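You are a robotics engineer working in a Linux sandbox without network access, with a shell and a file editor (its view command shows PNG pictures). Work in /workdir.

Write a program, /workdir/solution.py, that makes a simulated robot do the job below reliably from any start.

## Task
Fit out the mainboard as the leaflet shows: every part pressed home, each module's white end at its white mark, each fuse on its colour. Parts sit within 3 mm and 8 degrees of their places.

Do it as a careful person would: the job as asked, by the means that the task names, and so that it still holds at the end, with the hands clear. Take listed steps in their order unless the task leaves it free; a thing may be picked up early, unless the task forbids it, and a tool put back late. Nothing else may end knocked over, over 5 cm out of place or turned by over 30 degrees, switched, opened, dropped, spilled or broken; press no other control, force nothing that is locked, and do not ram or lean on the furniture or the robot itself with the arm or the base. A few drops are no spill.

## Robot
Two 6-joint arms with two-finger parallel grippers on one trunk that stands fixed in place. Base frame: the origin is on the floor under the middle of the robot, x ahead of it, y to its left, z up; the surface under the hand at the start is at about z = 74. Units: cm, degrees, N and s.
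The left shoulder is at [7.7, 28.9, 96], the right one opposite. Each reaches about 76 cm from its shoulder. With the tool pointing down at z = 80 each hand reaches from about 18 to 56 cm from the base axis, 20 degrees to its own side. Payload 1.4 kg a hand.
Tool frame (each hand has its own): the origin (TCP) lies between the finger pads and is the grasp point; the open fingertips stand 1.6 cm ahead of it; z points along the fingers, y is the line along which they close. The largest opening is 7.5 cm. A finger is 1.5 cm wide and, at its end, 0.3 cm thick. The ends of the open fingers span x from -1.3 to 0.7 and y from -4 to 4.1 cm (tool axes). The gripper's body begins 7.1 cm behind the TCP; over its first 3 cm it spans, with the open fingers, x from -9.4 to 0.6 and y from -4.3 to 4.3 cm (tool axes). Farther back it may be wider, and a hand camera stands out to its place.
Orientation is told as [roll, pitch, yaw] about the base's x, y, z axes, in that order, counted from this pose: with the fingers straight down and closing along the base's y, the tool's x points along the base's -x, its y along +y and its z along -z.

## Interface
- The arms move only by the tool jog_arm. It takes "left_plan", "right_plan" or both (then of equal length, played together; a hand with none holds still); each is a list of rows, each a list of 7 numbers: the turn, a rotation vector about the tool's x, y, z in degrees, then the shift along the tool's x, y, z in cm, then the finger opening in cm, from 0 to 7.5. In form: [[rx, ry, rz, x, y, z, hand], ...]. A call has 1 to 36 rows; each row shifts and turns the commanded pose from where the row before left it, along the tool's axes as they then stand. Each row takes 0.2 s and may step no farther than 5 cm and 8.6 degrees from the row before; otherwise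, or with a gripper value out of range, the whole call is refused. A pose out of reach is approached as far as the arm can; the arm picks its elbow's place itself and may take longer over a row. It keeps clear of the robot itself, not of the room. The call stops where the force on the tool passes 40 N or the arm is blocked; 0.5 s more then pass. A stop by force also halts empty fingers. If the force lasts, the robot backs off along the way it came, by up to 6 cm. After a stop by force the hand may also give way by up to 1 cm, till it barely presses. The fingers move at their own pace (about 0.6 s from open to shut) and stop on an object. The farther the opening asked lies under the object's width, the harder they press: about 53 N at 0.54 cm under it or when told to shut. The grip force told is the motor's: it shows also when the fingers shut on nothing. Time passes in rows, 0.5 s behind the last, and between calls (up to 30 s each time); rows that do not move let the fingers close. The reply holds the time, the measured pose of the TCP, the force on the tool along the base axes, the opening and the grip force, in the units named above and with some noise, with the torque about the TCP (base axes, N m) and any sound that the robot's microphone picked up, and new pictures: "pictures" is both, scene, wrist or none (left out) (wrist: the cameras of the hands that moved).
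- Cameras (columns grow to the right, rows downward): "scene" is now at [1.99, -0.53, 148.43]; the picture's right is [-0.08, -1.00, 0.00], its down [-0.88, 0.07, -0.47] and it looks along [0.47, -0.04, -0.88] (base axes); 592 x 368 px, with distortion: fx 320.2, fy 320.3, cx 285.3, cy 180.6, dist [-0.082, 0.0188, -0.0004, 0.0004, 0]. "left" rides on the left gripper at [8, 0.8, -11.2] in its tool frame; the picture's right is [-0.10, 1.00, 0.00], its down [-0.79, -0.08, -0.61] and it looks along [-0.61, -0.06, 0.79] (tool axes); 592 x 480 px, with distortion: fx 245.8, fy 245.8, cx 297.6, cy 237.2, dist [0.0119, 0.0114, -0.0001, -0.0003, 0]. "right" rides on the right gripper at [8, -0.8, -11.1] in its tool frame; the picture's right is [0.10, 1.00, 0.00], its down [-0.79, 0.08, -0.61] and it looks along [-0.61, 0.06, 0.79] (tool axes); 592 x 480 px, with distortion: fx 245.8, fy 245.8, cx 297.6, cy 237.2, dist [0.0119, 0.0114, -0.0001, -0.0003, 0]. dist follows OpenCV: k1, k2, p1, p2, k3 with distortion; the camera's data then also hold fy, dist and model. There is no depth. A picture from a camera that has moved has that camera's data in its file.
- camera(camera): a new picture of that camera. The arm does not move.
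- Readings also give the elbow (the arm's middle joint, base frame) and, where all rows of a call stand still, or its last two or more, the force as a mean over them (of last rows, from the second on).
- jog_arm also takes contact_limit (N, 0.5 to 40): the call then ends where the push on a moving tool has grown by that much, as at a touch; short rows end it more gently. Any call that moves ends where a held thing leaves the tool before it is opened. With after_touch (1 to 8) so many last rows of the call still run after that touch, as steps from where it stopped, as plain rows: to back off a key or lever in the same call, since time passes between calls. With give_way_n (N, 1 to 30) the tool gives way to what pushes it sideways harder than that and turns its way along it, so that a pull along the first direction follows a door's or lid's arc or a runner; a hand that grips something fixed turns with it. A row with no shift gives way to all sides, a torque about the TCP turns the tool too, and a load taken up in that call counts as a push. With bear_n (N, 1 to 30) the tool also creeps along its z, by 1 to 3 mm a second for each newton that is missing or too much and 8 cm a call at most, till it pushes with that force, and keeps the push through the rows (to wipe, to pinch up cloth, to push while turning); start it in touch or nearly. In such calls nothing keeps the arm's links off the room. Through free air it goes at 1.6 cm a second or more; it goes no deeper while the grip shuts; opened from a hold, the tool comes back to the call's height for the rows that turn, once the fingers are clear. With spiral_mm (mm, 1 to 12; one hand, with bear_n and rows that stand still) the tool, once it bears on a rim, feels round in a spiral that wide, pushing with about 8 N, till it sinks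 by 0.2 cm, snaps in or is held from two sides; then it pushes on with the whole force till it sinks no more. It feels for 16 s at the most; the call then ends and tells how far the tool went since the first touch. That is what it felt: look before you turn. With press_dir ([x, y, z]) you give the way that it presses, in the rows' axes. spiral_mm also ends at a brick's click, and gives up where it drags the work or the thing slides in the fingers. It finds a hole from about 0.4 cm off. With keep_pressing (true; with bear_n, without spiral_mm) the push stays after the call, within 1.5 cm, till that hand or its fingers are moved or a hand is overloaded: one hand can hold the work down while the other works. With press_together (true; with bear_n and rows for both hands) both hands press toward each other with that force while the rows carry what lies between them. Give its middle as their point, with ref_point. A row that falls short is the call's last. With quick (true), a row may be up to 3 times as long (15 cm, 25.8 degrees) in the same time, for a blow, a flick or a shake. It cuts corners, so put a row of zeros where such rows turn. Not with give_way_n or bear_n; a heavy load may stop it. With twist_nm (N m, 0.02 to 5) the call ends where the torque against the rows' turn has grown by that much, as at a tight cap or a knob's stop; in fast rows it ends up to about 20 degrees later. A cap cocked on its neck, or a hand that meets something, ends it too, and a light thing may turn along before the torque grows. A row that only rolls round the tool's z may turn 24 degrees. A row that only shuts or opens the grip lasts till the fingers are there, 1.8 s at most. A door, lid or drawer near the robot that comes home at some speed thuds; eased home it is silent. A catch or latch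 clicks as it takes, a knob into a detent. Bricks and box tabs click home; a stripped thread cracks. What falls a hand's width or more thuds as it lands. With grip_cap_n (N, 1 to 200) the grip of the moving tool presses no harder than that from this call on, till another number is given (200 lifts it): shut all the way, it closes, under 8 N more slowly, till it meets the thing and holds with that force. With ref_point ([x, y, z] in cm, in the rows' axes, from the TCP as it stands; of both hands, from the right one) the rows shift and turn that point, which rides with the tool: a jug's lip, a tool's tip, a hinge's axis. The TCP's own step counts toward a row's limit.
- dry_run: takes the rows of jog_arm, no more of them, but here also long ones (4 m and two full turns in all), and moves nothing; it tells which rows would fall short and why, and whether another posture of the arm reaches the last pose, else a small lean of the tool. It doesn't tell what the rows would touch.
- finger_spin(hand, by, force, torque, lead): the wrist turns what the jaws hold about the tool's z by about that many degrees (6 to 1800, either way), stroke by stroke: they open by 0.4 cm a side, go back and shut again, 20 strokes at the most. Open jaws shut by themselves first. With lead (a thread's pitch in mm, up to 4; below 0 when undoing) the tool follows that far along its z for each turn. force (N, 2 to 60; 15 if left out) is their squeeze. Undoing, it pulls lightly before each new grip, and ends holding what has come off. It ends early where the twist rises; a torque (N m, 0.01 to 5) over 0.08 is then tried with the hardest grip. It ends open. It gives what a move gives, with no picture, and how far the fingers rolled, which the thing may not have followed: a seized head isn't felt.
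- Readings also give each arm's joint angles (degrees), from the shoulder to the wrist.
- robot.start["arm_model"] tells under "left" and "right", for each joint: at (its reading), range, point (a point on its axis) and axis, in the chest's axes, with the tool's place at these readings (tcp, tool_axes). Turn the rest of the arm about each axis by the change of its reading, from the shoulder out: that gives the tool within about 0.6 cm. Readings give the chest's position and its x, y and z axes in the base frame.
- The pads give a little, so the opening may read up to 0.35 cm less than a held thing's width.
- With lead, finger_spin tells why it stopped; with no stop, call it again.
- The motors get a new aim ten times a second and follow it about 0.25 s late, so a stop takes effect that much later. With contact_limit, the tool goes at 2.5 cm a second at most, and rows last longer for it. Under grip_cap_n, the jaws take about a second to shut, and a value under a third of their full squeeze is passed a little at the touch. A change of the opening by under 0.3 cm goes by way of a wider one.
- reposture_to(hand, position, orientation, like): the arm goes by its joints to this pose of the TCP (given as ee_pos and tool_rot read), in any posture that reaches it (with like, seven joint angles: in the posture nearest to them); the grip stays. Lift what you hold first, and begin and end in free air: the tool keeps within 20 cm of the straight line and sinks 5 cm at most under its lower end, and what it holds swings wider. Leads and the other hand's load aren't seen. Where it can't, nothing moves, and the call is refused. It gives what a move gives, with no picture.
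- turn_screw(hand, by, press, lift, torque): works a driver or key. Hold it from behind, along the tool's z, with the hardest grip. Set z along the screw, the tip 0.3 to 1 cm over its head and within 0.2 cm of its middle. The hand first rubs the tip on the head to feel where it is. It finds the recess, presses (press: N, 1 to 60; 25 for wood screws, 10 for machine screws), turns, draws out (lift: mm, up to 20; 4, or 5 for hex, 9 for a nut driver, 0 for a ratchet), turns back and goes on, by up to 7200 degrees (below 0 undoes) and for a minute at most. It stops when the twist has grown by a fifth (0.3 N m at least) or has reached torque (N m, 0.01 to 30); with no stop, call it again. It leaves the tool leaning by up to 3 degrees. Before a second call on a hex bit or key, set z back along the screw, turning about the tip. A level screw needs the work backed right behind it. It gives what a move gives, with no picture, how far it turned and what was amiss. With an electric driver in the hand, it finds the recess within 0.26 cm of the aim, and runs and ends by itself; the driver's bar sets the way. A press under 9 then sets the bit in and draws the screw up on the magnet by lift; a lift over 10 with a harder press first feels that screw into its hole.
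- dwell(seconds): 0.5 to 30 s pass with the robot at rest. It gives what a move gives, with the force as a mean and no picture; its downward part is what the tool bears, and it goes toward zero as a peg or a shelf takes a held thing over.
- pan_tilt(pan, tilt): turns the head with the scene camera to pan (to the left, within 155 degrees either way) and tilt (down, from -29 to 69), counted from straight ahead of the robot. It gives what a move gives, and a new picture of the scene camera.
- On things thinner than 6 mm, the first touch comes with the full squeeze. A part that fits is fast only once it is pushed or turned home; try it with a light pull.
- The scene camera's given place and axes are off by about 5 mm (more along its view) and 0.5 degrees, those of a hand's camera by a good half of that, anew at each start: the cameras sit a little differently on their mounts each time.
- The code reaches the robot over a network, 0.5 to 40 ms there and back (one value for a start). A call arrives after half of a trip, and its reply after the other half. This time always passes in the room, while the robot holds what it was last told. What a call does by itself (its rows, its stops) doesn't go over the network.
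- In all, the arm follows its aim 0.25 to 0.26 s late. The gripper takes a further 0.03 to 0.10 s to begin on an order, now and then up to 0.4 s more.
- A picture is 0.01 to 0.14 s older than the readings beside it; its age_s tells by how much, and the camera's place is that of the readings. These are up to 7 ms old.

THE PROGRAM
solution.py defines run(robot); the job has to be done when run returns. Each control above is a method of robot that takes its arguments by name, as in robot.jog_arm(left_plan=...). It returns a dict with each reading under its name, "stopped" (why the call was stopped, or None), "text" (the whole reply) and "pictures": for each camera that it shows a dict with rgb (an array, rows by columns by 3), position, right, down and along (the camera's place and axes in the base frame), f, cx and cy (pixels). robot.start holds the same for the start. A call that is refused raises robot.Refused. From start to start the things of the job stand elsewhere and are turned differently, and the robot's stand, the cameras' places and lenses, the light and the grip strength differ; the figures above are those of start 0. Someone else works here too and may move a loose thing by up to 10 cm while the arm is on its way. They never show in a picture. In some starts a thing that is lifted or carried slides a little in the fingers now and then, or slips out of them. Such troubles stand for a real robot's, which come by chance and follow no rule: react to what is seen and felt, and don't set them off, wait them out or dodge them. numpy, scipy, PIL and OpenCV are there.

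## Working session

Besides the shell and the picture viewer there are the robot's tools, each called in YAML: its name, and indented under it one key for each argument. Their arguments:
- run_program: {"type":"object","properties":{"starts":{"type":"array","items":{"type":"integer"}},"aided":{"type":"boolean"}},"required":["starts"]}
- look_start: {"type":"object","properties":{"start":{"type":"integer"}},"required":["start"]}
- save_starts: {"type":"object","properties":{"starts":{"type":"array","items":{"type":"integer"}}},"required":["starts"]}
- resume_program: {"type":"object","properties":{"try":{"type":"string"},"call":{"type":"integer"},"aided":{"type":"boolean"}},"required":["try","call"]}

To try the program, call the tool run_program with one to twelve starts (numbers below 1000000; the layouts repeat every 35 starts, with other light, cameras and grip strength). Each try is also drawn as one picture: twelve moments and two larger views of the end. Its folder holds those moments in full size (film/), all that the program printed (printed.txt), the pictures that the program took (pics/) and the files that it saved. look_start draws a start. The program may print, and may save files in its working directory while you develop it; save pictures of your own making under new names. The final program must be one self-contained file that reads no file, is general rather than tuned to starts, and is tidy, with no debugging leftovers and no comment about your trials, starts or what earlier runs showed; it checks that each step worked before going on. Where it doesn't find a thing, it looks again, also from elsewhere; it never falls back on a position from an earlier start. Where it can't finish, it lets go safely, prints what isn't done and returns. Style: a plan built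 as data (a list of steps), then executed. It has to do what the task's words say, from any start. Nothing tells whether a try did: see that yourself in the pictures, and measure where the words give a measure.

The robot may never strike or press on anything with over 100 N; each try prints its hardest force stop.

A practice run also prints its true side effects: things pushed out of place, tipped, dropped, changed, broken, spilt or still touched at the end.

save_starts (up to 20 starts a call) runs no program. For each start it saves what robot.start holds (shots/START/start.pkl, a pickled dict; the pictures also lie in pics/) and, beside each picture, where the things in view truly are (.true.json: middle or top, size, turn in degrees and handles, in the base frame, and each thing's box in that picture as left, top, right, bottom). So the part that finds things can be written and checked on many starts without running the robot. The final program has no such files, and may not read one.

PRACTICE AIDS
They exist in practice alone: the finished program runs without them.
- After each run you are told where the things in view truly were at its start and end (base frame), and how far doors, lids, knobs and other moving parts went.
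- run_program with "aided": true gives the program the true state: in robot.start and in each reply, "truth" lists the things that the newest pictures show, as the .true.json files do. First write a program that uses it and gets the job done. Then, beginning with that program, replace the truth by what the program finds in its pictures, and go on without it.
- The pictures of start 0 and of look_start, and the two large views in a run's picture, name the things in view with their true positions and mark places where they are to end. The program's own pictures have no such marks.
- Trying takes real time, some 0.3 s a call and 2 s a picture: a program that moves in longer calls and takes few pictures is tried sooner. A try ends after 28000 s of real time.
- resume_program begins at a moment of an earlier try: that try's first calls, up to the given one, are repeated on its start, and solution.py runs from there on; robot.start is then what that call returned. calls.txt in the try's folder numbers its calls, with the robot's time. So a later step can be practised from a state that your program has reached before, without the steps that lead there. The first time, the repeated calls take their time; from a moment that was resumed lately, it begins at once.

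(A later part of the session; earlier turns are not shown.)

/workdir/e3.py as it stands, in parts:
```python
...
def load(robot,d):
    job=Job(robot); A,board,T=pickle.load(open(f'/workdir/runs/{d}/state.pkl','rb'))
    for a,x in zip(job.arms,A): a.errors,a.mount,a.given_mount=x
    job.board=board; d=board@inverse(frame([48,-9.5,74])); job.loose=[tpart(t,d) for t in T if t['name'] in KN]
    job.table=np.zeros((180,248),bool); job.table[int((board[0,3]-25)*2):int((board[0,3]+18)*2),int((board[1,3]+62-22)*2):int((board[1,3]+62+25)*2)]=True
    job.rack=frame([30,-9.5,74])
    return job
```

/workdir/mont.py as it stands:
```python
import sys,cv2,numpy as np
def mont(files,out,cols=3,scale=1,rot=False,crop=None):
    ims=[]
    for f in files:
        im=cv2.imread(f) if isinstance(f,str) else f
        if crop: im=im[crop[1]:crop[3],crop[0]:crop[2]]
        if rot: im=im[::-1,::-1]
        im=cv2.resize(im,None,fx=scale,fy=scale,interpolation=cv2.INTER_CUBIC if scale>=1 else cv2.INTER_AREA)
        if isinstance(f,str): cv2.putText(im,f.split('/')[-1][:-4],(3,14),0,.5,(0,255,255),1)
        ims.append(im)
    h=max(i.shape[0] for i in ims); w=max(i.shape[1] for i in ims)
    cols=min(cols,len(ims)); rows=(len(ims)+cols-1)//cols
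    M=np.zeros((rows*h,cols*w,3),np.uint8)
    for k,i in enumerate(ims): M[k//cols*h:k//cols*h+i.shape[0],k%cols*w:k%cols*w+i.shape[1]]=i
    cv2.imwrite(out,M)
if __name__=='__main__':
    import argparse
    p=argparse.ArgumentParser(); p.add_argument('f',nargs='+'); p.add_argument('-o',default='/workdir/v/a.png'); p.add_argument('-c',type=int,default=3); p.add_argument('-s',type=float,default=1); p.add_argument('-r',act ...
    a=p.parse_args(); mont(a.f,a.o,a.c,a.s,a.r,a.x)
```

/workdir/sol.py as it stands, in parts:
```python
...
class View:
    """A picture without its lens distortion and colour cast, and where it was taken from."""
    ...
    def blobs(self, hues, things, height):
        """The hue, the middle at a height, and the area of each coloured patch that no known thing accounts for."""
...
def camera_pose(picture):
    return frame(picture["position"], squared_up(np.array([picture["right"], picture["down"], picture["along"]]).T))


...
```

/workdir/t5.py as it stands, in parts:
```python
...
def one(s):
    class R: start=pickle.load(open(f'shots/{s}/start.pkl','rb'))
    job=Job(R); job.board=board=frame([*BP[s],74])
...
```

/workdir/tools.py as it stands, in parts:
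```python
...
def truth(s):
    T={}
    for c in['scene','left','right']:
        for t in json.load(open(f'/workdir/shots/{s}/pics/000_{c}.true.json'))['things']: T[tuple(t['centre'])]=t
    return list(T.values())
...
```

```bash
cd /workdir && cat src/s6_bench.py
```

```text
# ---------------------------------------------------------------------------------------- bench

def columns(places, heights):
    """The points at some heights over each of some places on the table."""
    return np.insert(places, 2, TABLE, -1)[..., None, :] + np.outer(heights, Z)


def cell(spot):
    """The index of the place nearest to a spot."""
    return tuple(((spot[:2] - Ground.CORNER) // 0.5).clip(0, np.array(Bench.PLACES.shape[:2]) - 1).astype(int))


class Bench:
    """What is known of the table and the things on it, and how to move over it."""

    LEVELS, WALL, SLOPE = np.array([0, 0.8, 1.6, 2.4, 3.2, 4.5, 6]), 28.0, 1.6
    PLACES = Ground.CORNER + 0.5 * (np.moveaxis(np.indices((180, 248)), 0, -1) + 0.5)

    def __init__(self, robot):
        self.robot, self.arms = robot, [Arm(robot, "left"), Arm(robot, "right")]
        self.board, self.rack, self.loose, self.seated = None, None, [], []
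        self.extent = self.inland = np.zeros(self.PLACES.shape[:2], bool)  # the places that may be, and surely are, on the table
        self.clutter = np.zeros(self.PLACES.shape[:2], "f4")  # how high other things stand on them
        self.busy, self.eyes = None, [np.zeros(3)]

    def fitted(self, board):
        return [(BOARD, board), *[(shape, board @ seat) for shape, seat in self.seated]]

    def things(self, but=None):
        board = [] if self.board is None else self.fitted(self.board)
        return [*board, *self.stand(), *[part.thing for part in self.loose if part is not but]]

    def supports(self):
        """What a part may lie on or lean on."""
        return Ground([*self.fitted(self.board), *self.stand()])

    def ground(self, but=None):
        return Ground(self.things(but), np.where(self.clutter > 0, TABLE + self.clutter, -1000).astype("f4"))

    def way(self, arm, pose, points):
        """The poses by which a hand, with some points on it, gets to a pose over whatever lies between."""
        ground, direct, routes = self.ground(), np.array(arm.route(pose)), []
        bow = np.sin(np.linspace(0, np.pi, len(direct))).clip(0) ** 0.5
        for detour in (0, -7, 7, -14):
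            route = np.array([shifted(step, X * detour * share) for step, share in zip(direct, bow)])
            swept = carry_all(route, points)
            lifts = (ground.floor(swept) + 0.5 - swept[..., 2]).max(1).clip(0)
            route[:, 2, 3] += maximum_filter1d(lifts, 7)
            routes.append((lifts.max() + 0.8 * abs(detour) + max(0, -4 - arm.ease(route).min()), route))
        route = min(routes, key=lambda option: option[0])[1]
        P('  travel', [round(r[0], 1) for r in routes], len(route)) if routes[0][0] > 9 else 0  #D
        return [*route[:-1:2], route[-1], pose]

    def travel(self, arm, pose, grip=None, near=1.2):
        """Take a hand near to a pose, after parking the other."""
        if self.busy not in (None, arm):
            self.park(self.busy)
        self.busy = arm
        points = np.vstack([hand_points(round(arm.opening, 1)), *([carry(grip.held, grip.kind.shape.points)] if grip else [])])
        arm.rebase()
        for _ in range(3):
            arm.follow(arm.lead(self.way(arm, pose, points), 3 if grip else 4.8), rest=1)
            arm.rebase()
            miss = twist_between(arm.tool, pose)
            if within(miss, near, 3 * near):
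                return
            P('  missed', miss)  #D
        raise Stopped(f"the {arm.side} hand fell short")

    def glide(self, arm, pose):
        """Travel to a pose to look from, for which coming near is good enough."""
        arm.opening = WIDEST
        with suppress(Stopped):
            self.travel(arm, pose, near=5)

    def free_spots(self, ground, count=14):
        """Some well spread places on the bare table, as roomy and as handy for the arms as can be had."""
        free = self.inland & (cv2.resize(ground.layers[0], self.extent.shape[::-1], interpolation=cv2.INTER_AREA) < -999)
        room, spots = cv2.distanceTransform(free.astype("u1"), cv2.DIST_L2, 5) * 0.5, []
        merit = np.where(room > 3.2, np.minimum(room, 6) - 0.1 * norm(self.PLACES - [36, self.board[1, 3] / 2]), -np.inf)
        while len(spots) < count and merit.max() > -np.inf:
            spots.append(self.PLACES[np.unravel_index(merit.argmax(), merit.shape)])
            merit[norm(self.PLACES - spots[-1]) < 5] = -np.inf
        return spots

    def park(self, arm):
        self.busy = arm
        self.travel(arm, frame((23, 0, TABLE + 25) + 47 * arm.outward, pointing(30 * arm.outward[1], 0)), near=5)
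        self.busy = None

    def outlooks(self, arm, points):
        """Safe poses for a hand to look from, and how well, from 0 to 1, each one shows each point."""
        grid = itertools.product(range(20, 64, 6), range(-12, 40, 7), (11, 18), range(-75, 76, 30), (15, 0, -15, -30), (-15, 0, 15))
        poses = np.array([frame((x, 0, TABLE + z) + y * arm.outward, pointing(*angles)) for x, y, z, *angles in grid])
        poses = poses[arm.ease(poses) > 5]
        hands = carry_all(poses, np.vstack([HAND.points, fingers(WIDEST).points]))
        poses = poses[(hands[..., 2] > self.ground().floor(hands) + 1.5).all(1)]
        local = (points - poses[:, None, :3, 3]) @ poses[:, :3, :3]
        return poses, arm.field.sees(local, 20) * plainness(points - carry_all(poses, arm.mount[None, :3, 3]))

    def set_up(self):
        """Find the board from above, then calibrate both arms on it; give the pictures taken."""
        for arm in self.arms:
            arm.find_fingers([self.robot.start["pictures"][arm.side]])
            self.park(arm)
        for pan, tilt in ((0, 58), (15, 50), (-15, 50), (0, 67)):
            picture = self.robot.pan_tilt(pan=pan, tilt=tilt)["pictures"]["scene"]
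            overview = View(picture, camera_pose(picture))
            found = locate_board(overview, frame((48, 0, TABLE)), 18, range(-12, 13, 6))
            P('overview', found.share, found.count, found.pose[:3, 3], turn_of(found.pose))  #D
            if found.share > 0.6:
                break
        else:
            raise Trouble("the board is not to be seen")
        self.board = rough = frame((*found.pose[:2, 3], TABLE), turn(Z * turn_of(found.pose)[2]))
        self.find_table(overview)
        sightings, shots = [], []
        for arm in self.arms:
            poses, merits = self.outlooks(arm, carry(self.board, [(x, y, DECK) for x in (-6, 0, 6) for y in (-9, 0, 9)]))
            poses = poses[((merits > 0).sum(1) >= 7) & (merits.sum(1) > 2.2)]
            postures = arm.angles(poses) * [2, 2, 2, 1, 1, 0.4]
            chosen, pictures = [norm(postures - postures.mean(0)).argmin()], []
            while len(chosen) < 7:
                chosen.append(norm(postures[:, None] - postures[chosen]).min(1).argmax())
            P('calibration views', len(poses))  #D
            for pose in poses[chosen]:
                self.glide(arm, pose)
                pictures.append(arm.picture())
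                shots.append((arm, arm.read, pictures[-1]))
                view = arm.view(pictures[-1], arm.read)
                found = locate_board(view, self.board, 4)
                P(arm.side, found.share, found.count, twist_between(self.board, found.pose))  #D
                if found.share > 0.6 and found.count > 150:
                    sightings.append((arm, arm.read, inverse(view.pose) @ found.pose))
                    self.board = calibrate(self.arms, rough, sightings)
            arm.find_fingers(pictures)
        self.board = calibrate(self.arms, rough, sightings)
        overview.pose = self.board @ inverse(rough) @ overview.pose
        P('calibrated', self.board[:3, 3], turn_of(self.board), *[arm.errors[:7] for arm in self.arms])  #D
        self.find_table(overview)
        return [arm.view(picture, read) for arm, read, picture in shots]

    def find_table(self, view):
        """Mark the places on the table, and wall off those where the leaflet, leaning back, hides its far edge."""
        bare = view.shows_table(columns(self.PLACES, np.arange(0, 60, 2)), [(BOARD, self.board)])
        _, labels, stats, _ = cv2.connectedComponentsWithStats(bare[..., 0].astype("u1"))
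        largest = (labels == 1 + stats[1:, cv2.CC_STAT_AREA].argmax()).astype("u1")
        table = cv2.fillConvexPoly(0 * largest, cv2.convexHull(cv2.findNonZero(largest)), 1)
        walled = (~bare.any(-1) & (self.PLACES[..., 0] > self.board[0, 3] + 8)).astype("u1")
        walled = cv2.morphologyEx(walled, cv2.MORPH_OPEN, np.ones((5, 15)))
        behind = maximum_filter1d(0.5 * walled.cumsum(0), 17, axis=1)
        self.clutter = (walled * np.minimum(1 + self.SLOPE * behind, self.WALL)).astype("f4")
        self.extent = cv2.dilate(table, np.ones((13, 13))) > cv2.dilate(walled, np.ones((5, 5)))
        self.inland = cv2.erode(table, np.ones((5, 5))) > 0
        self.chart([view], self.extent)

    def chart(self, views, region):
        """Set how high unknown things stand: up to where the bare table shows through the air above them."""
        region = region & self.inland
        points = columns(self.PLACES[region], self.LEVELS)
        seen, clear = np.zeros((2, *points.shape[:2]))
        for view in views:
            steep = unit(points - view.eye)[..., 2] < -0.5
            seen += steep & view.sees(points)
            clear += steep & view.shows_table(points, self.things())
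        empty = (clear >= np.maximum(1, 0.3 * seen)) | (self.LEVELS == self.LEVELS[-1])
        self.clutter[region] = np.where(seen[:, 0] > 0, self.LEVELS[empty.argmax(1)], self.clutter[region])

    def scan(self, points, enough):
        """Views, from new places if possible, that between them show points about `enough` well."""
        options = [(arm, *self.outlooks(arm, points)) for arm in self.arms]
        shown, chosen = np.zeros(len(points)), []
        while len(chosen) < 12:
            gains = [(np.minimum(shown + merits, enough) - shown).sum(1) * (1 if arm is self.busy else 0.9)
                     * (0.6 + 0.08 * norm(carry_all(poses, arm.mount[None, :3, 3]) - self.eyes).min(1).clip(0, 5))
                     for arm, poses, merits in options]
            side = np.argmax([gain.max() for gain in gains])
            arm, poses, merits = options[side]
            best = gains[side].argmax()
            if gains[side][best] < 0.015 * enough * len(points):
                break
            chosen.append((arm, poses[best]))
            shown = np.minimum(shown + merits[best], enough)
            self.eyes.append(carry(poses[best], arm.mount[:3, 3]))
        P('scan', len(chosen), 'cover', np.percentile(shown / enough, [1, 5, 20, 50]))  #D
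        views = []
        for arm, pose in sorted(chosen, key=lambda choice: (choice[0] is not self.busy, choice[0].side, choice[1][0, 3])):
            self.glide(arm, pose)
            views.append(arm.look())
        return views

    def survey(self, centre, radius, kinds, awry=True, views=()):
        """Find anew what lies within a radius of a point."""
        region = self.extent & (norm(self.PLACES - centre[:2]) < radius)
        stride, enough = (5, 0.8) if radius > 15 else (3, 2.4)
        views = [*views, *self.scan(columns(self.PLACES[::stride, ::stride][region[::stride, ::stride]], [1])[:, 0], enough)]
        self.loose = [part for part in self.loose if part.kind not in kinds or not region[cell(part.middle)]]
        dump('survey', (views, [], self.board, self.extent, self.clutter, [(a.errors, a.mount, a.given_mount) for a in self.arms], centre, radius, [(s, p) for s, p in self.seated], self.rack, [(p.kind.name, p.pose) for p in self.loose]))  #D
        self.find_rack(views, region)
        self.find_parts(views, region, kinds, awry)
        self.chart(views, region)

    def find_rack(self, views, region):
        """Fit the fuse stand to the best of the white patches of about its size."""
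        found = []
        for view in views:
            for _, spot, area in view.blobs([("white",)], self.fitted(self.board), TABLE + 0.5):
                if 14 < area < 55 and region[cell(spot)] and view.merit(spot) > 0.25:
                    pose, patch = frame((*spot[:2], TABLE)), Patch(view, spot + (CUBE - 0.5) * [11, 11, 1], 1.5, cells=80)
                    tries = [patch.slide(RACK, spun(pose, RACK, angle), {PAINT["black"]: 4}) for angle in range(0, 180, 6)]
                    rack = fit(RACK, max(tries, key=lambda m: m[0])[1], [view], (), [0.6, 0.6, 0.15, 0.5, 0.5, 5], (5, 3, 2, 2))
                    found.append((rack.share * min(1, rack.count / 120) * patch.agreement(RACK, rack.pose, "white"), rack.pose))
        P('racks', np.array([q for q, _ in found]), [pose[:2, 3].round(1).tolist() for q, pose in found if q > .4][:3]); LAST['racks'] = found  #D
        best, pose = max(found, key=lambda rack: rack[0], default=(0, None))
        self.rack = pose if best > 0.4 else self.rack

    def strays(self, view, things):
        """The hue, place and merit of each patch in a view that may be a part other than some known things."""
        patches = [(hue, spot, view.merit(spot) * min(area, 1.5)) for hue, spot, area in view.blobs(HUES, things, TABLE + 1)
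                   if 0.3 < area < 10 and self.extent[cell(spot)] and view.merit(spot) > 0.3]
        rings = np.reshape([spot for _, spot, _ in patches], (-1, 1, 3)) + [3 * turn(Z * angle)[0] for angle in range(0, 360, 20)]
        in_the_open = view.shows_table(rings, things).sum(1) > 0.4 * view.sees(rings).sum(1)
        return list(itertools.compress(patches, in_the_open))

    def find_parts(self, views, region, kinds, awry):
        """Add the parts of some kinds that lie in a region; with `awry` also toppled ones and those on the board."""
        seeds, tried = [], []
        for view in views:
            board = view.mask([carry(self.board, BOARD.points)], 0)
            seeds += [(view, hue, spot, merit) for hue, spot, merit in self.strays(view, self.things_in(view) if awry else self.things())
                      if region[cell(spot)] and (awry or not view.read_off(board, view.project(spot)[0]))]
        supports = self.supports()
        for view, hue, spot, _ in sorted(seeds, key=lambda seed: -seed[3]):
            pixel = view.project(spot)[0]
            known = [part for part in self.loose if part.kind.hue in hue
                     and cv2.pointPolygonTest(view.outline(around(*part.thing, 0.3)), pixel, False) > 0]
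            if known or sum(its_hue is hue and norm(spot - its_spot) < 2 for its_hue, its_spot in tried) >= 2:
                continue
            tried.append((hue, spot))
            middle = view.on_level(pixel, supports.level(spot) + 0.7)
            witnesses = sorted((other for other in views if other is not view and other.merit(middle) > 0.2),
                               key=lambda other: -other.merit(middle + 2.4 * (CUBE - 0.5)).mean())[:3]
            part, sights = None, [view, *witnesses]
            for leaning in (False, True)[:1 + supports.close_to(spot)]:
                guesses = [(kind, pose) for kind in kinds if kind.hue in hue for pose in attitudes(kind, awry, leaning)]
                if guesses and not (part and part.quality > 0.82):
                    part = likelier(part, identify(sights, middle - 0.7 * Z, guesses, self.things(), leaning))
            P('seed', spot[:2], len(guesses), len(witnesses), part and (part.kind.name, part.middle, round(part.quality, 2))); LAST.setdefault('found', []).append((view, part, self.things()))  #D
            taken = [other.middle for other in self.loose] + [carry(pose, shape.middle) for shape, pose in self.fitted(self.board)[1:]]
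            if part and part.quality > 0.62 and all(norm(part.middle - middle) > 1.2 for middle in taken):
                part.awry = awry or part.kind in FUSES.values()
                if not self.on_board(part) or min(presence(sight, part, self.things_in(sight)) for sight in sights[:2]) > 0.2:
                    self.loose.append(self.settle(part, view))

    def settle(self, part, view):
        """Move a part along the line of sight, which tells least about it, until it rests on what is under it."""
        ray = unit(part.middle - view.eye)
        if part.pose[2, 2] > 0.9 and self.on_board(part):
            return part
        if part.pose[2, 2] > 0.9 and part.kind in FUSES.values() and self.rack is not None:
            for seat in (self.rack @ frame((0, y, RACK_SEAT)) for y in RACK_Y):
                if norm(np.cross(carry(seat, part.kind.shape.middle) - part.middle, ray)) < 0.8:
                    part.pose = seat
                    return part
        steps, supports = np.linspace(-1.5, 1.5, 61), self.supports()
        gaps = supports.clearance(carry(part.pose, part.kind.shape.edge_points) + steps[:, None, None] * ray, 2)
        part.pose = shifted(part.pose, ray * steps[(abs(gaps) + 0.1 * abs(steps)).argmin()])
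        part.floor = min(supports.level(carry(part.pose, part.kind.grip)), foot(*part.thing) + 0.2)
        return part

    def on_board(self, part):
        return (abs(carry(inverse(self.board), part.middle)[:2]) < BOARD.high[1] * np.array([0.7, 1])).all()

    def stand(self):
        return [] if self.rack is None else [(RACK, self.rack)]

    def see_rack(self, view, spot):
        """Bring the rack's pose up to date if it is close to a spot; tell whether nothing says that it has gone."""
        if self.rack is None or not Ground(self.stand()).close_to(spot):
            return True
        others = [*self.fitted(self.board), *[part.thing for part in self.loose]]
        slid = Patch(view, carry(self.rack, RACK.points), 1.2, others, 80).slide(RACK, self.rack, {PAINT["black"]: 4})[1]
        fits = [fit(RACK, pose, [view], others, [0.4, 0.4, 0.15, 0.5, 0.5, 3], (7, 5, 3, 2, 2)) for pose in (self.rack, slid)]
        found = max(fits, key=lambda option: option.count)
        P('  rack', found.share, found.count, twist_between(self.rack, found.pose), in_sight(view, RACK, self.rack, others))  #D
        if found.share > 0.45:
            self.rack = found.pose
        return found.share > 0.45 or in_sight(view, RACK, self.rack, others) < 0.3

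    def things_in(self, view):
        """The known things, with the board where a view has it."""
        return [*self.fitted(self.see_board(view, self.board)), *self.stand(), *[part.thing for part in self.loose]]

    def see_board(self, view, guess, others=()):
        """The board's pose as a view has it."""
        others = [*self.fitted(guess)[1:], *others]
        found = fit(BOARD, guess, [view], others, [0.6, 0.6, 0.6, 1, 1, 1], (10, 7, 5, 3, 2, 2))
        if found.share < 0.55 and found.count > 40:
            found = max(found, locate_board(view, guess, 1.8, others=others), key=lambda option: option.share)
        P('  board', found.share, found.count, twist_between(guess, found.pose))  #D
        return found.pose
```

```bash
cd /workdir && cat tools.py build.py c5.py; ls runs/037_start29 runs/037_start29/pics; ls shots | tr '\n' ' '
```

```text
from sol import *
import pickle,json,time
from mont import mont
from kin import rpy
np.set_printoptions(precision=2,suppress=True,linewidth=200)
def campose(c): return frame(c['position'],squared_up(np.array([c['right'],c['down'],c['along']]).T))
def show(v,shape,pose,others=(),n=230,half=None,R=2,txt=''):
    e=find_edges(v,shape,pose,others,R); c,z=v.project(carry(pose,shape.middle)); h=half or shape.radius*1.4*v.f/z; S=n/2/h
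    M=np.array([[S,0,n/2-S*c[0]],[0,S,n/2-S*c[1]]]); im=cv2.warpAffine(v.rgb,M,(n,n),flags=cv2.INTER_CUBIC); im=((np.clip(im,0,255)/255)**.7*255).astype('u1')[:,:,::-1].copy()
    for u,o,w in zip(v.project(carry(pose,shape.edge_points[e.index]))[0],e.offset,e.weight):
        p=M@[*u,1]; cv2.circle(im,(int(p[0]*8),int(p[1]*8)),6,(0,255,0) if w>0 and abs(o)<.7 else (255,0,255),-1,cv2.LINE_AA,3)
    if v.own_hand: im=im[::-1,::-1].copy()
    cv2.putText(im,txt,(2,13),0,.42,(0,0,0),3); cv2.putText(im,txt,(2,13),0,.42,(255,255,255),1); return im
def truth(s):
    T={}
    for c in['scene','left','right']:
        for t in json.load(open(f'/workdir/shots/{s}/pics/000_{c}.true.json'))['things']: T[tuple(t['centre'])]=t
    return list(T.values())
KN={k.name:k for k in KINDS}; KN['blue relay']=RELAY

SH={}
def undump(f):
    def dec(o):
        if isinstance(o,dict) and 'view' in o:
            v=View.__new__(View); v.rgb=cv2.imdecode(o['rgb'],1).astype('f4')/.8; v.pose,v.f,v.centre,v.size=o['pose'],o['f'],o['centre'],o['size']
            v.own_hand=dec(o['own_hand']); v.covered=np.unpackbits(o['covered']).reshape(v.rgb.shape[:2])>0; return v
        if isinstance(o,dict) and 'shape' in o:
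            if len(o['paints'])==len(BOARD.paints): return BOARD
            k=o['corners'].tobytes()+o['paints'].tobytes()
            if k not in SH: SH[k]=Shape(list(zip(o['paints'],o['corners'])),2)
            return SH[k]
        if isinstance(o,list): return [dec(x) for x in o]
        return o
    return dec(pickle.load(open(f,'rb')))
def bench(run):
    s=int(run.split('start')[1]); import glob
    class R: start=pickle.load(open(f'/workdir/shots/{s%35}/start.pkl','rb'))
    job=Job(R); views,more,job.board,job.extent,job.clutter,A=undump(sorted(glob.glob(f'/workdir/runs/{run}/snap/*survey.pkl'))[0])
    for a,x in zip(job.arms,A): a.errors,a.mount,a.given_mount=x
    return job,views,more
def pic(v): 
    im=np.clip(v.rgb,0,255).astype('u1')[:,:,::-1].copy(); return im[::-1,::-1].copy() if v.own_hand else im
def hmap(job):
    im=cv2.applyColorMap((np.sqrt(job.clutter/16)*255).astype('u1'),cv2.COLORMAP_JET); im[~job.extent]=0; return cv2.resize(im[::-1,::-1],None,fx=3,fy=3,interpolation=cv2.INTER_NEAREST)
def rebal(vs):
    for v in vs: v.balance()
def bench2(run,k=0):
    s=int(run.split('start')[1]); import glob
    class R: start=pickle.load(open(f'/workdir/shots/{s%35}/start.pkl','rb'))
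    job=Job(R); views,_,job.board,job.extent,job.clutter,A,c,r,job.seated,job.rack,L=undump(sorted(glob.glob(f'/workdir/runs/{run}/snap/*survey.pkl'))[k])
    job.loose=[Part(KN[n],p) for n,p in L]; job.inland=job.extent
    for a,x in zip(job.arms,A): a.errors,a.mount,a.given_mount=x
    return job,views,np.array(c),r
def state(run,call):
    s=int(run.split('start')[1])
    class R: start=pickle.load(open(f'/workdir/shots/{s%35}/start.pkl','rb'))
    job=Job(R); V,n,L,A,busy,grip,pen=undump(f'/workdir/runs/{run}/snap/{call:04d}_state.pkl')
    vars(job).update(V); job.loose=[Part(KN[k],*r) for k,*r in L]
    for a,x in zip(job.arms,A): a.errors,a.mount,a.given_mount,a.opening=x
    return job,n,pen
import glob,sys,re
s=''.join(open(f).read() for f in sorted(glob.glob('/workdir/src/s[0-9]_*.py'))).rstrip()+'\n'
open('/workdir/sol.py','w').write(s)
if len(sys.argv)>1:
    if sys.argv[1]=='final': s=''.join(l for l in s.splitlines(True) if not l.rstrip().endswith('#D'))
    elif sys.argv[1]!='dev': s+=open(sys.argv[1]).read()
    open('/workdir/solution.py','w').write(s)
from tools import *
import sys,glob
from multiprocessing import Pool
def one(run):
    f=sorted(glob.glob(f'runs/{run}/snap/*state.pkl'))[0]
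    job,n,pen=state(run,int(f.split('/')[-1][:4])); o=f'{run[4:]} {len(job.loose)} '; t0=time.time()
    for st in PLAN:
        k=st.kind; o+=k.name[0]+':'; m=None
        for i in range(5):
            m=job.choose(st,np.zeros((2,240)))
            if not m: o+='FAIL'+str([p.middle[:2].round() for p in job.loose if p.kind is k]); break
            o+=m.arm.side[0].upper()+'xy'[m.axis]+('' if m.style is STYLES[0] else str(tuple(vars(m.style).values())).replace(' ','')); T=(m.seat if m.stop is None else m.stop)@HOLDS[k].tools[m.hold]
            tl=lambda T:round(np.degrees(np.arctan2(T[2,0],-T[2,2])))
            if tl(m.tool)<-50: o+='^'
            if i==0 and m.cost>14: o+='$%d'%m.cost
            if m.stop is None: o+='%d'%tl(T); job.loose.remove(m.part); break
            m.part.pose=at_rest(k,m.stop@inverse(m.style.aim(m.part))@m.part.pose); m.part.floor=74
        o+=' '; job.seated.append((k.shape,st.seat))
    return o+'%.0fs'%(time.time()-t0)
for o in Pool(2).imap(one,sys.argv[1:]): print(o,flush=True)
runs/037_start29:
pics

runs/037_start29/pics:
000_left.json
000_left.png
000_right.json
000_right.png
000_scene.json
000_scene.png
0 1 10 11 12 13 14 15 16 17 18 19 2 20 21 22 23 24 25 26 27 28 29 3 30 31 32 33 34 35 4 5 6 7 8 9 
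```

```bash
cd /workdir && cat > d1.py <<'E'
from tools import *
for s in range(35):
    T=truth(s)
    b=[t for t in T if 'board' in t['name']]
    far=sorted(((min(np.hypot(t['centre'][0]-7.7,t['centre'][1]-y) for y in(28.9,-28.9)),t['name'],t['centre'][:2]) for t in T),reverse=True)[:2]
    from collections import Counter
    print(s,len(T),[(t['name'],t['centre'][:2]) for t in b][:1],[(round(d,1),n[:6],c) for d,n,c in far])
E
python3 d1.py | cut -c1-200
python3 - <<'E'
import cv2
im=cv2.imread('/workdir/shots/29/pics/000_scene.png')
c=cv2.resize(im[90:230,180:400],None,fx=4.5,fy=4.5,interpolation=cv2.INTER_CUBIC)
cv2.imwrite('/workdir/v/a.png',c)
E
```

```text
0 16 [] [(np.float64(58.9), 'screen', [61.5, -5.0]), (np.float64(56.8), 'driver', [59.5, 5.5])]
1 16 [] [(np.float64(54.8), 'termin', [55.6, 2.3]), (np.float64(54.2), 'termin', [56.0, -4.3])]
2 16 [] [(np.float64(59.7), 'termin', [60.2, -0.5]), (np.float64(56.0), 'blue r', [60.8, -11.0])]
3 16 [] [(np.float64(61.9), 'termin', [68.2, -15.6]), (np.float64(61.7), 'screen', [65.2, 6.6])]
4 16 [] [(np.float64(61.9), 'screen', [66.3, 9.0]), (np.float64(57.6), 'proces', [65.3, 26.5])]
5 16 [] [(np.float64(58.1), 'termin', [60.7, 5.2]), (np.float64(57.0), 'termin', [60.4, -7.2])]
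6 16 [] [(np.float64(58.4), 'proces', [65.6, 21.3]), (np.float64(47.9), 'blue r', [55.3, -23.7])]
7 16 [] [(np.float64(59.2), 'screen', [62.7, 7.0]), (np.float64(56.9), 'termin', [58.2, 2.7])]
8 16 [] [(np.float64(65.1), 'termin', [68.9, -6.7]), (np.float64(60.9), 'proces', [67.1, 15.3])]
9 16 [] [(np.float64(54.1), 'screen', [57.8, 8.4]), (np.float64(50.8), 'driver', [56.3, 14.2])]
10 16 [] [(np.float64(52.3), 'driver', [54.6, -5.8]), (np.float64(50.2), 'proces', [53.6, 8.5])]
11 16 [] [(np.float64(55.5), 'termin', [55.7, 1.1]), (np.float64(47.6), 'screen', [52.7, 13.4])]
12 16 [] [(np.float64(53.7), 'termin', [56.1, -5.6]), (np.float64(53.4), 'driver', [55.7, 5.5])]
13 16 [] [(np.float64(61.2), 'termin', [65.8, -9.8]), (np.float64(58.7), 'screen', [65.1, 16.4])]
14 16 [] [(np.float64(59.0), 'termin', [60.2, 1.9]), (np.float64(58.1), 'blue r', [64.8, -18.0])]
15 16 [] [(np.float64(42.5), 'proces', [48.9, 18.6]), (np.float64(39.1), 'screen', [46.6, 25.2])]
16 16 [] [(np.float64(53.8), 'proces', [61.5, 31.1]), (np.float64(53.1), 'screen', [60.5, 22.9])]
17 16 [] [(np.float64(58.5), 'blue r', [61.7, -6.4]), (np.float64(51.6), 'termin', [58.3, -18.9])]
18 16 [] [(np.float64(51.4), 'termin', [56.8, -13.6]), (np.float64(48.7), 'driver', [54.7, 16.2])]
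19 16 [] [(np.float64(56.7), 'screen', [63.4, 18.4]), (np.float64(50.5), 'termin', [54.3, -9.4])]
20 16 [] [(np.float64(50.5), 'driver', [58.2, 30.1]), (np.float64(49.5), 'blue r', [55.0, -14.2])]
21 16 [] [(np.float64(54.5), 'blue r', [53.9, 0.0]), (np.float64(52.3), 'termin', [54.3, -5.1])]
22 16 [] [(np.float64(48.0), 'screen', [52.4, 11.3]), (np.float64(42.0), 'termin', [48.8, -20.2])]
23 16 [] [(np.float64(58.0), 'termin', [58.8, 1.4]), (np.float64(57.4), 'termin', [60.1, 5.4])]
24 16 [] [(np.float64(55.7), 'screen', [62.8, 20.8]), (np.float64(52.4), 'proces', [59.7, 35.0])]
25 16 [] [(np.float64(65.1), 'screen', [70.8, 12.9]), (np.float64(58.7), 'proces', [64.9, 15.7])]
26 16 [] [(np.float64(63.6), 'driver', [69.3, 13.2]), (np.float64(63.1), 'termin', [70.1, -19.5])]
27 16 [] [(np.float64(46.8), 'proces', [53.0, 17.3]), (np.float64(43.0), 'screen', [47.2, 11.8])]
28 16 [] [(np.float64(55.8), 'termin', [55.8, -0.7]), (np.float64(53.7), 'screen', [55.8, 5.1])]
29 16 [] [(np.float64(63.7), 'screen', [70.6, 18.7]), (np.float64(55.3), 'driver', [61.7, 16.8])]
30 16 [] [(np.float64(50.1), 'screen', [54.4, 10.7]), (np.float64(46.6), 'driver', [53.6, 20.9])]
31 16 [] [(np.float64(58.2), 'termin', [61.5, -6.7]), (np.float64(53.4), 'blue r', [60.2, -18.9])]
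32 16 [] [(np.float64(52.1), 'screen', [55.2, 7.6]), (np.float64(48.7), 'termin', [54.4, -15.2])]
33 16 [] [(np.float64(60.5), 'termin', [63.7, 6.0]), (np.float64(57.2), 'termin', [59.4, -4.4])]
34 16 [] [(np.float64(51.8), 'blue r', [59.5, -28.0]), (np.float64(43.7), 'screen', [50.0, 17.9])]
```

View /workdir/v/a.png

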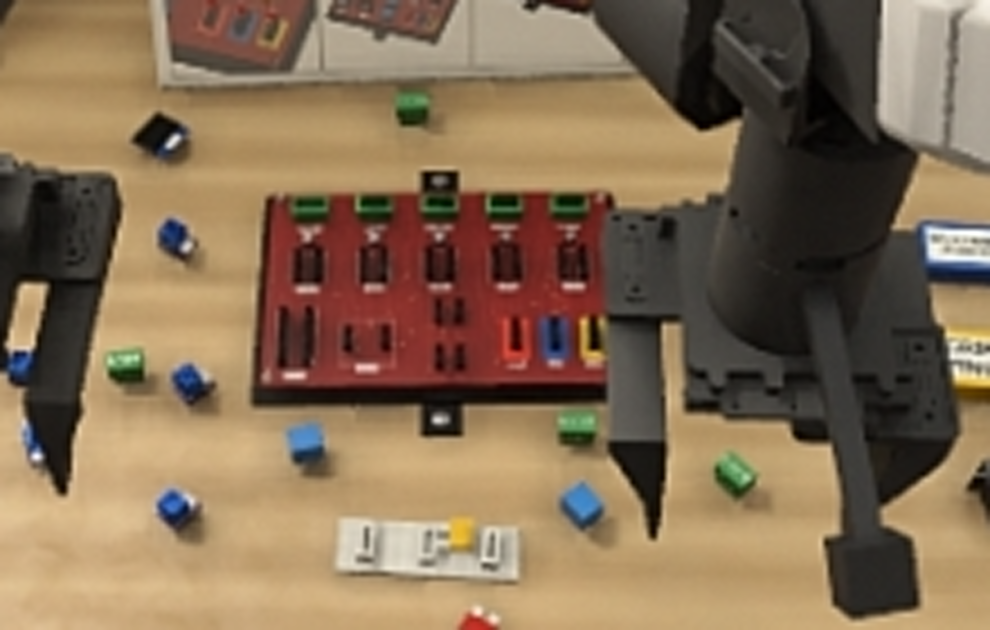

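```bash
cd /workdir && cp -r src old/src_ctx11a && python3 build.py final && grep -n "P(\|LAST\|snap(\|dump(\|dbg" solution.py | head; python3 -c "import solution" && wc -l solution.py
```

```text
2023 solution.py
```

run_program:
  starts: [105,114]

```text
start 105: the program ran to its end; ended at 1360 s after 718 calls; force stops 1, the hardest at 40 N; side effects: none; picture: runs/038_start105/film.png
truly, at the start (base frame, cm): processor module middle [52.2, 13.4, 74.7], turned -124.0 degrees; screen module middle [61.5, -5.0, 74.7], turned -133.0 degrees; driver module middle [30.0, 5.7, 75.1], turned -116.0 degrees; driver module middle [32.9, -0.3, 75.1], turned 141.0 degrees; driver module middle [54.1, 5.0, 75.1], turned 29.0 degrees; driver module middle [40.0, 15.0, 75.1], turned 148.0 degrees; driver module middle [59.5, 5.5, 75.1], turned -15.0 degrees; blue relay middle [48.9, -29.6, 75.1], turned 111.0 degrees; blue relay middle [42.5, -31.6, 75.1], turned -102.0 degrees; red fuse middle [24.9, 2.3, 74.2], turned 3.0 degrees; blue fuse middle [35.6, -13.4, 74.2], turned -106.0 degrees; yellow fuse middle [27.3, -1.5, 74.2], turned -25.0 degrees; terminal plug middle [30.4, 9.5, 75.0], turned -19.0 degrees; terminal plug middle [27.1, -28.2, 75.0], turned -34.0 degrees; terminal plug middle [34.9, -18.4, 75.0], turned 13.0 degrees; terminal plug middle [60.1, -16.2, 75.0], turned 12.0 degrees
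truly, at the end (base frame, cm): processor module middle [44.0, -1.0, 76.3], turned -90.0 degrees; screen module middle [43.8, -5.2, 76.4], turned -90.0 degrees; driver module middle [49.2, -5.5, 76.8], turned -90.0 degrees; driver module middle [49.2, -1.5, 76.7], turned -90.0 degrees; driver module middle [49.2, -9.5, 76.7], turned -90.0 degrees; driver module middle [49.2, -13.5, 76.7], turned -90.0 degrees; driver module middle [49.2, -17.5, 76.7], turned -90.0 degrees; blue relay middle [45.7, -10.0, 76.7], turned 90.0 degrees; blue relay middle [42.4, -10.0, 76.8], turned -90.0 degrees; red fuse middle [44.0, -13.8, 76.6], turned 90.0 degrees; blue fuse middle [44.0, -16.2, 76.6], turned 91.0 degrees; yellow fuse middle [44.0, -18.5, 76.5], turned 89.0 degrees; terminal plug middle [53.5, -1.5, 76.6], turned -90.0 degrees; terminal plug middle [53.5, -13.5, 76.6], turned -90.0 degrees; terminal plug middle [53.5, -5.5, 76.6], turned -90.0 degrees; terminal plug middle [53.5, -17.5, 76.6], turned 91.0 degrees
blue fuse: the blue fuse does not enter its socket
blue fuse: the blue fuse is not in its socket
blue fuse: stopped in row 2 (right hand): the force on the tool passed its limit at 40 N (the readings are from after the stop); the commanded pose is now the measured one
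The mainboard is fitted out.

start 114: the program ran to its end; ended at 1103 s after 605 calls; force stops 0; side effects: none; picture: runs/038_start114/film.png
truly, at the start (base frame, cm): processor module middle [50.5, 14.5, 74.7], turned -180.0 degrees; screen module middle [57.8, 8.4, 74.7], turned 95.0 degrees; driver module middle [34.4, 6.3, 75.1], turned 144.0 degrees; driver module middle [44.1, 6.3, 75.1], turned -67.0 degrees; driver module middle [36.0, 0.3, 75.1], turned -156.0 degrees; driver module middle [41.0, 11.0, 75.1], turned -101.0 degrees; driver module middle [56.3, 14.2, 75.1], turned 156.0 degrees; blue relay middle [56.1, -24.4, 75.1], turned -14.0 degrees; blue relay middle [28.0, -26.1, 75.1], turned 86.0 degrees; red fuse middle [26.1, -5.7, 74.2], turned 8.0 degrees; blue fuse middle [35.5, -3.9, 74.2], turned -93.0 degrees; yellow fuse middle [28.9, 7.2, 74.2], turned -29.0 degrees; terminal plug middle [44.1, -31.9, 75.0], turned 155.0 degrees; terminal plug middle [34.5, -19.1, 75.0], turned -19.0 degrees; terminal plug middle [35.6, -33.0, 75.0], turned 108.0 degrees; terminal plug middle [44.0, -26.0, 75.0], turned -166.0 degrees
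truly, at the end (base frame, cm): processor module middle [44.0, -1.0, 76.3], turned -90.0 degrees; screen module middle [43.8, -5.2, 76.3], turned -90.0 degrees; driver module middle [49.2, -13.5, 76.7], turned -90.0 degrees; driver module middle [49.2, -1.5, 76.7], turned -90.0 degrees; driver module middle [49.2, -9.5, 76.7], turned -90.0 degrees; driver module middle [49.2, -5.5, 76.7], turned -90.0 degrees; driver module middle [49.2, -17.5, 76.7], turned -90.0 degrees; blue relay middle [45.7, -10.0, 76.7], turned 90.0 degrees; blue relay middle [42.4, -10.0, 76.7], turned 90.0 degrees; red fuse middle [44.0, -13.9, 76.5], turned 90.0 degrees; blue fuse middle [44.0, -16.2, 76.5], turned 90.0 degrees; yellow fuse middle [44.0, -18.5, 76.5], turned 90.0 degrees; terminal plug middle [53.5, -9.5, 76.6], turned 90.0 degrees; terminal plug middle [53.5, -1.5, 76.6], turned -90.0 degrees; terminal plug middle [53.5, -17.5, 76.7], turned -90.0 degrees; terminal plug middle [53.5, -5.5, 76.6], turned 90.0 degrees
The mainboard is fitted out.
```

```bash
cd /workdir && ls runs | tail -4 && ls runs/038_start105 && cat src/s2_shapes.py | sed -n 60,181p
```

```text
036_start95
037_start29
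038_start105
038_start114
calls.txt
film
film.png
pics
printed.txt
solution.py


# A finger's cross-sections along the tool's z: z, least x, most x, inner y and outer y past half the opening.
FINGER = [(1.6, -0.72, 0.56, 0.0, 0.26), (-1.18, -2.96, 0.63, 0.06, 0.7),
          (-4.0, -5.63, 0.6, 0.27, 1.91), (-6.5, -8.5, 0.6, 0.27, 2.6)]
FINGERTIPS = np.array([[-0.72, 0, 1.6], [0.56, 0, 1.6]])
PALM = Shape([box("finger", (10.6, 15.0), (-11.0, -6.0), (-4.3, 0))], pitch=20)
HAND = Shape([box("finger", (10.0, 9.0), (-11.0, -7.1), (-4.4, 0)), box("finger", (7.0, 7.0), (-19.0, -11.0), (-4.4, 0)),
              box("finger", (2.8, 3.0), (-13.5, -10.3), (8.6, 0)), box("finger", (7.0, 2.0), (-12.8, -11.2), (4.0, 0))], pitch=1.5)
SHELF_EDGE, SHELF_Z = 16.8, (81.5, 85.0)  # the robot's own platform, which juts out over the table


def fingers(gap, pitch=0.13):
    return Shape([(PAINT["finger"], np.array([[ends[k][1 + i], side * (gap / 2 + ends[k][3 + j]), ends[k][0]]
                                              for i, j, k in CUBE]))
                  for side in (-1, 1) for ends in zip(FINGER, FINGER[1:])], pitch)


# The board's frame lies on the table under its middle: x toward the green sockets, y along their row.
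DECK = 1.35
AXES_Y = (8.0, 4.0, 0.0, -4.0, -8.0)
FUSE_Y = {"red": -4.4, "blue": -6.7, "yellow": -9.0}
RELAY_X = (-2.3, -5.6)


def board_solids():
    def strips(length, spacing, at):
        return pair("black", (length, 0.48), (DECK, DECK + 0.78), spacing, at)

    def mark(paint, size, at):
        return box(paint, size, (DECK, DECK + 0.01), at)

    solids = [box("black", (15.55, 22.15), (0, 0.42)), box("pcb", (14.4, 21.0), (DECK - 0.16, DECK)),
              *[box("black", (2.4, 2.4), (0, 0.17), (x, 0)) for x in (-8.8, 8.8)],
              *strips(3.94, 1.55, (-4.0, 8.5)), mark("white", (0.43, 1.22), (-6.5, 8.5)),
              *strips(1.44, 2.2, (-4.2, 4.3)), mark("white", (0.43, 1.22), (-6.0, 4.3))]
    for y in AXES_Y:
        solids += [box("green", (1.23, 2.2), (DECK, DECK + 1.0), (5.55, y)),
                   *strips(2.24, 1.3, (1.2, y)), mark("white", (0.43, 1.22), (-0.245, y))]
    for x in RELAY_X:
        solids += strips(1.34, 1.2, (x, -0.5))
    for colour, y in FUSE_Y.items():
        solids += [mark(colour, (2.9, 1.6), (-4.0, y)), box("black", (1.94, 0.64), (DECK, DECK + 0.8), (-4.0, y))]
    return solids


BOARD = Shape(board_solids(), pitch=0.3)
RACK_Y, RACK_SEAT = (-3.35, 0.0, 3.35), 0.54
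RACK = Shape([box("white", (3.12, 9.85), (0.25, 0.4)), *[box("white", (1.94, 0.64), (0.4, 1.19), (0, y)) for y in RACK_Y],
              *[box("black", (1.55, 0.24), (1.19, 1.2), (0, y)) for y in RACK_Y]], pitch=0.25)


@dataclass(eq=False)
class Kind:
    """A sort of part.  Its frame lies under its middle, at the tips of its pins, and is parallel
    to the board's once it is seated; a module's white end is its -x end."""
    name: str
    shape: Shape
    hue: str          # the paint that gives it away
    keyed: bool       # whether it has a white end that must face the mark
    rim: float        # height of its socket's rim over the table
    depth: float      # how far it sinks into the socket
    grip: tuple       # the point to take between the pads
    widths: tuple     # its size along x and y at that point
    lowest: tuple     # how far down the fingertips reach when they take it upright, across x and across y

    @property
    def reversal(self):
        """The half turn that swaps its ends."""
        return frame(self.grip, turn(Z * 180)) @ frame(-np.array(self.grip))


def fuse(colour):
    return Kind(f"{colour} fuse", Shape([
        box(colour, (1.89, 0.57), (1.72, 1.92)), box(colour, (1.77, 0.45), (0.65, 1.72)),
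        *[box("white", (0.51, 0.08), (0, 0.65), (x, 0)) for x in (-0.46, 0.46)]]),
        colour, False, DECK + 0.8, 0.65, (0, 0, 1.6), (1.9, 0.6), (0.75, 0.75))


SCREEN = Kind("screen module", Shape([
    box("blue", (2.78, 2.79), (0.85, 1.01)), box("black", (1.92, 2.64), (1.01, 1.42), (0.21, 0)),
    box("white", (0.43, 1.15), (1.01, 1.15), (-1.13, 0)), *pair("black", (1.25, 0.25), (0.6, 0.85), 2.2),
    *pair("pin", (1.05, 0.1), (0, 0.6), 2.2)]),
    "blue", True, DECK + 0.8, 0.6, (0, 0, 0.92), (2.8, 2.8), (0.45, 0.7))
PROCESSOR = Kind("processor module", Shape([
    box("blue", (4.4, 1.78), (0.86, 1.02)), box("grey", (1.94, 1.44), (1.02, 1.35), (0.61, 0)),
    box("white", (0.8, 0.83), (1.02, 1.4), (-1.83, 0)), *pair("black", (3.74, 0.25), (0.6, 0.86), 1.52),
    *pair("pin", (3.6, 0.1), (0, 0.6), 1.52)]),
    "blue", True, DECK + 0.8, 0.6, (0, 0, 0.92), (4.4, 1.78), (0.45, 0.7))
DRIVER = Kind("driver module", Shape([
    box("purple", (2.05, 1.55), (0.91, 1.05)), box("blue", (1.26, 1.27), (1.05, 1.32), (0.23, 0)),
    *[box("blue", (1.26, 0.1), (1.32, 2.31), (0.23, 0.293 * k)) for k in range(-2, 3)],
    box("white", (0.45, 0.96), (1.05, 1.23), (-0.76, 0)), *pair("black", (1.96, 0.23), (0.6, 0.91), 1.27),
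    *pair("pin", (1.85, 0.1), (0, 0.6), 1.27)]),
    "blue", True, DECK + 0.8, 0.6, (0.2, 0, 1.65), (1.25, 1.25), (1.55, 1.35))
RELAY = Kind("relay", Shape([box("sky", (1.49, 1.87), (0.64, 2.2)), *pair("pin", (1.0, 0.1), (0, 0.64), 1.2)]),
             "sky", False, DECK + 0.8, 0.62, (0, 0, 1.4), (1.5, 1.9), (0.9, 0.9))
PLUG = Kind("terminal plug", Shape([box("green", (1.25, 2.08), (0.83, 2.0)), box("green", (0.9, 1.83), (0, 0.83))]),
            "green", False, DECK + 1.0, 0.83, (0, 0, 1.45), (1.27, 2.1), (1.05, 1.05))
FUSES = {colour: fuse(colour) for colour in FUSE_Y}
KINDS = [SCREEN, PROCESSOR, DRIVER, RELAY, PLUG, *FUSES.values()]
HUES = [("blue", "sky"), ("green",), ("red",), ("yellow",)]


def resting_poses(shape):
    """The poses, over the origin of a level surface, in which a shape lies firmly; upright first."""
    volumes = np.prod(shape.corners[:, 7] - shape.corners[:, 0], axis=1)
    weight_centre = volumes @ shape.corners.mean(1) / volumes.sum()
    poses = []
    for plane in np.unique(ConvexHull(shape.points).equations.round(5), axis=0):
        rotation = Rotation.align_vectors([-Z], [plane[:3]])[0].as_matrix()
        points = (shape.points - weight_centre) @ rotation.T
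        foot = points[points[:, 2] < points[:, 2].min() + 1e-3, :2]
        if -ConvexHull(foot).equations[:, 2].max() > 0.2 * -points[:, 2].min():
            pose = frame(-(rotation @ shape.middle), rotation)
            poses.append(shifted(pose, -Z * carry(pose, shape.points)[:, 2].min()))
    return sorted(poses, key=lambda pose: -pose[2, 2])


RESTS = {kind: resting_poses(kind.shape) for kind in KINDS}
```

View /workdir/runs/038_start105/film.png

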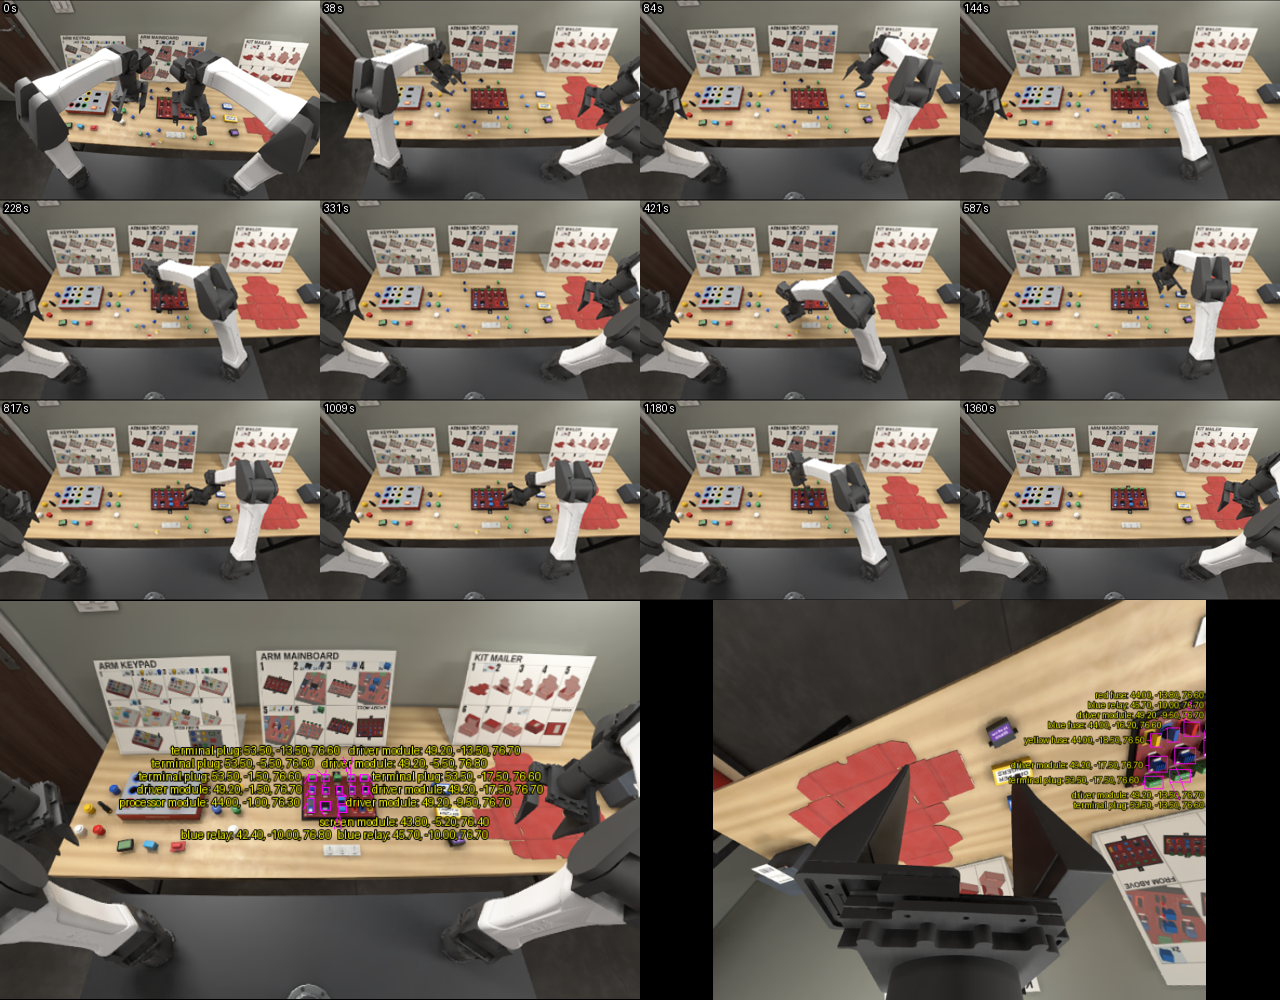

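```bash
cd /workdir && cat > d2.py <<'E'
from tools import *
ims=[]
for s in (3,8,16,24,26,33,29,25):
    st=pickle.load(open(f'shots/{s}/start.pkl','rb')); out=[]
    T=[t['centre'] for t in truth(s) if 'plug' in t['name']]
    for c in ('scene','left','right'):
        p=st['pictures'][c]; v=View(p,camera_pose(p))
        for hue,spot,area in v.blobs([('green',)],[],75):
            if 0.6<area<12 and spot[0]<80 and abs(spot[1])<45 and min(np.hypot(spot[0]-t[0],spot[1]-t[1]) for t in T)>2.5:
                d=min(np.hypot(spot[0]-7.7,spot[1]-y) for y in(28.9,-28.9))
                if d>61: out.append((c[0],*spot[:2].round(0).tolist(),round(float(d),1)))
    print(s,out)
    im=cv2.imread(f'shots/{s}/pics/000_scene.png')[70:250,130:450]; im=cv2.resize(im,None,fx=1.6,fy=1.6,interpolation=cv2.INTER_CUBIC); cv2.putText(im,str(s),(3,20),0,.7,(0,255,255),2); ims.append(im)
cv2.imwrite('v/a.png',np.vstack([np.hstack(ims[i:i+2]) for i in range(0,6,2)]))
E
python3 d2.py | cut -c1-300
```

```text
3 []
8 [('r', 64.0, -1.0, 62.5), ('r', 65.0, 4.0, 62.2)]
16 []
24 [('s', 67.0, 8.0, 62.9), ('r', 72.0, 11.0, 66.4)]
26 [('s', 62.0, 1.0, 61.6), ('r', 71.0, 6.0, 67.1)]
33 []
29 [('s', 73.0, 3.0, 69.9), ('s', 63.0, 1.0, 62.1), ('l', 70.0, 6.0, 65.8), ('r', 65.0, -6.0, 61.5), ('r', 65.0, -2.0, 63.0), ('r', 65.0, 2.0, 63.1), ('r', 73.0, 4.0, 70.2)]
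25 [('s', 72.0, 3.0, 69.6), ('s', 65.0, -4.0, 62.6), ('s', 65.0, 4.0, 62.7), ('s', 65.0, -0.0, 64.2), ('l', 67.0, -6.0, 63.7), ('l', 76.0, 2.0, 73.1), ('r', 63.0, -3.0, 61.2), ('r', 78.0, 44.0, 72.0)]
```

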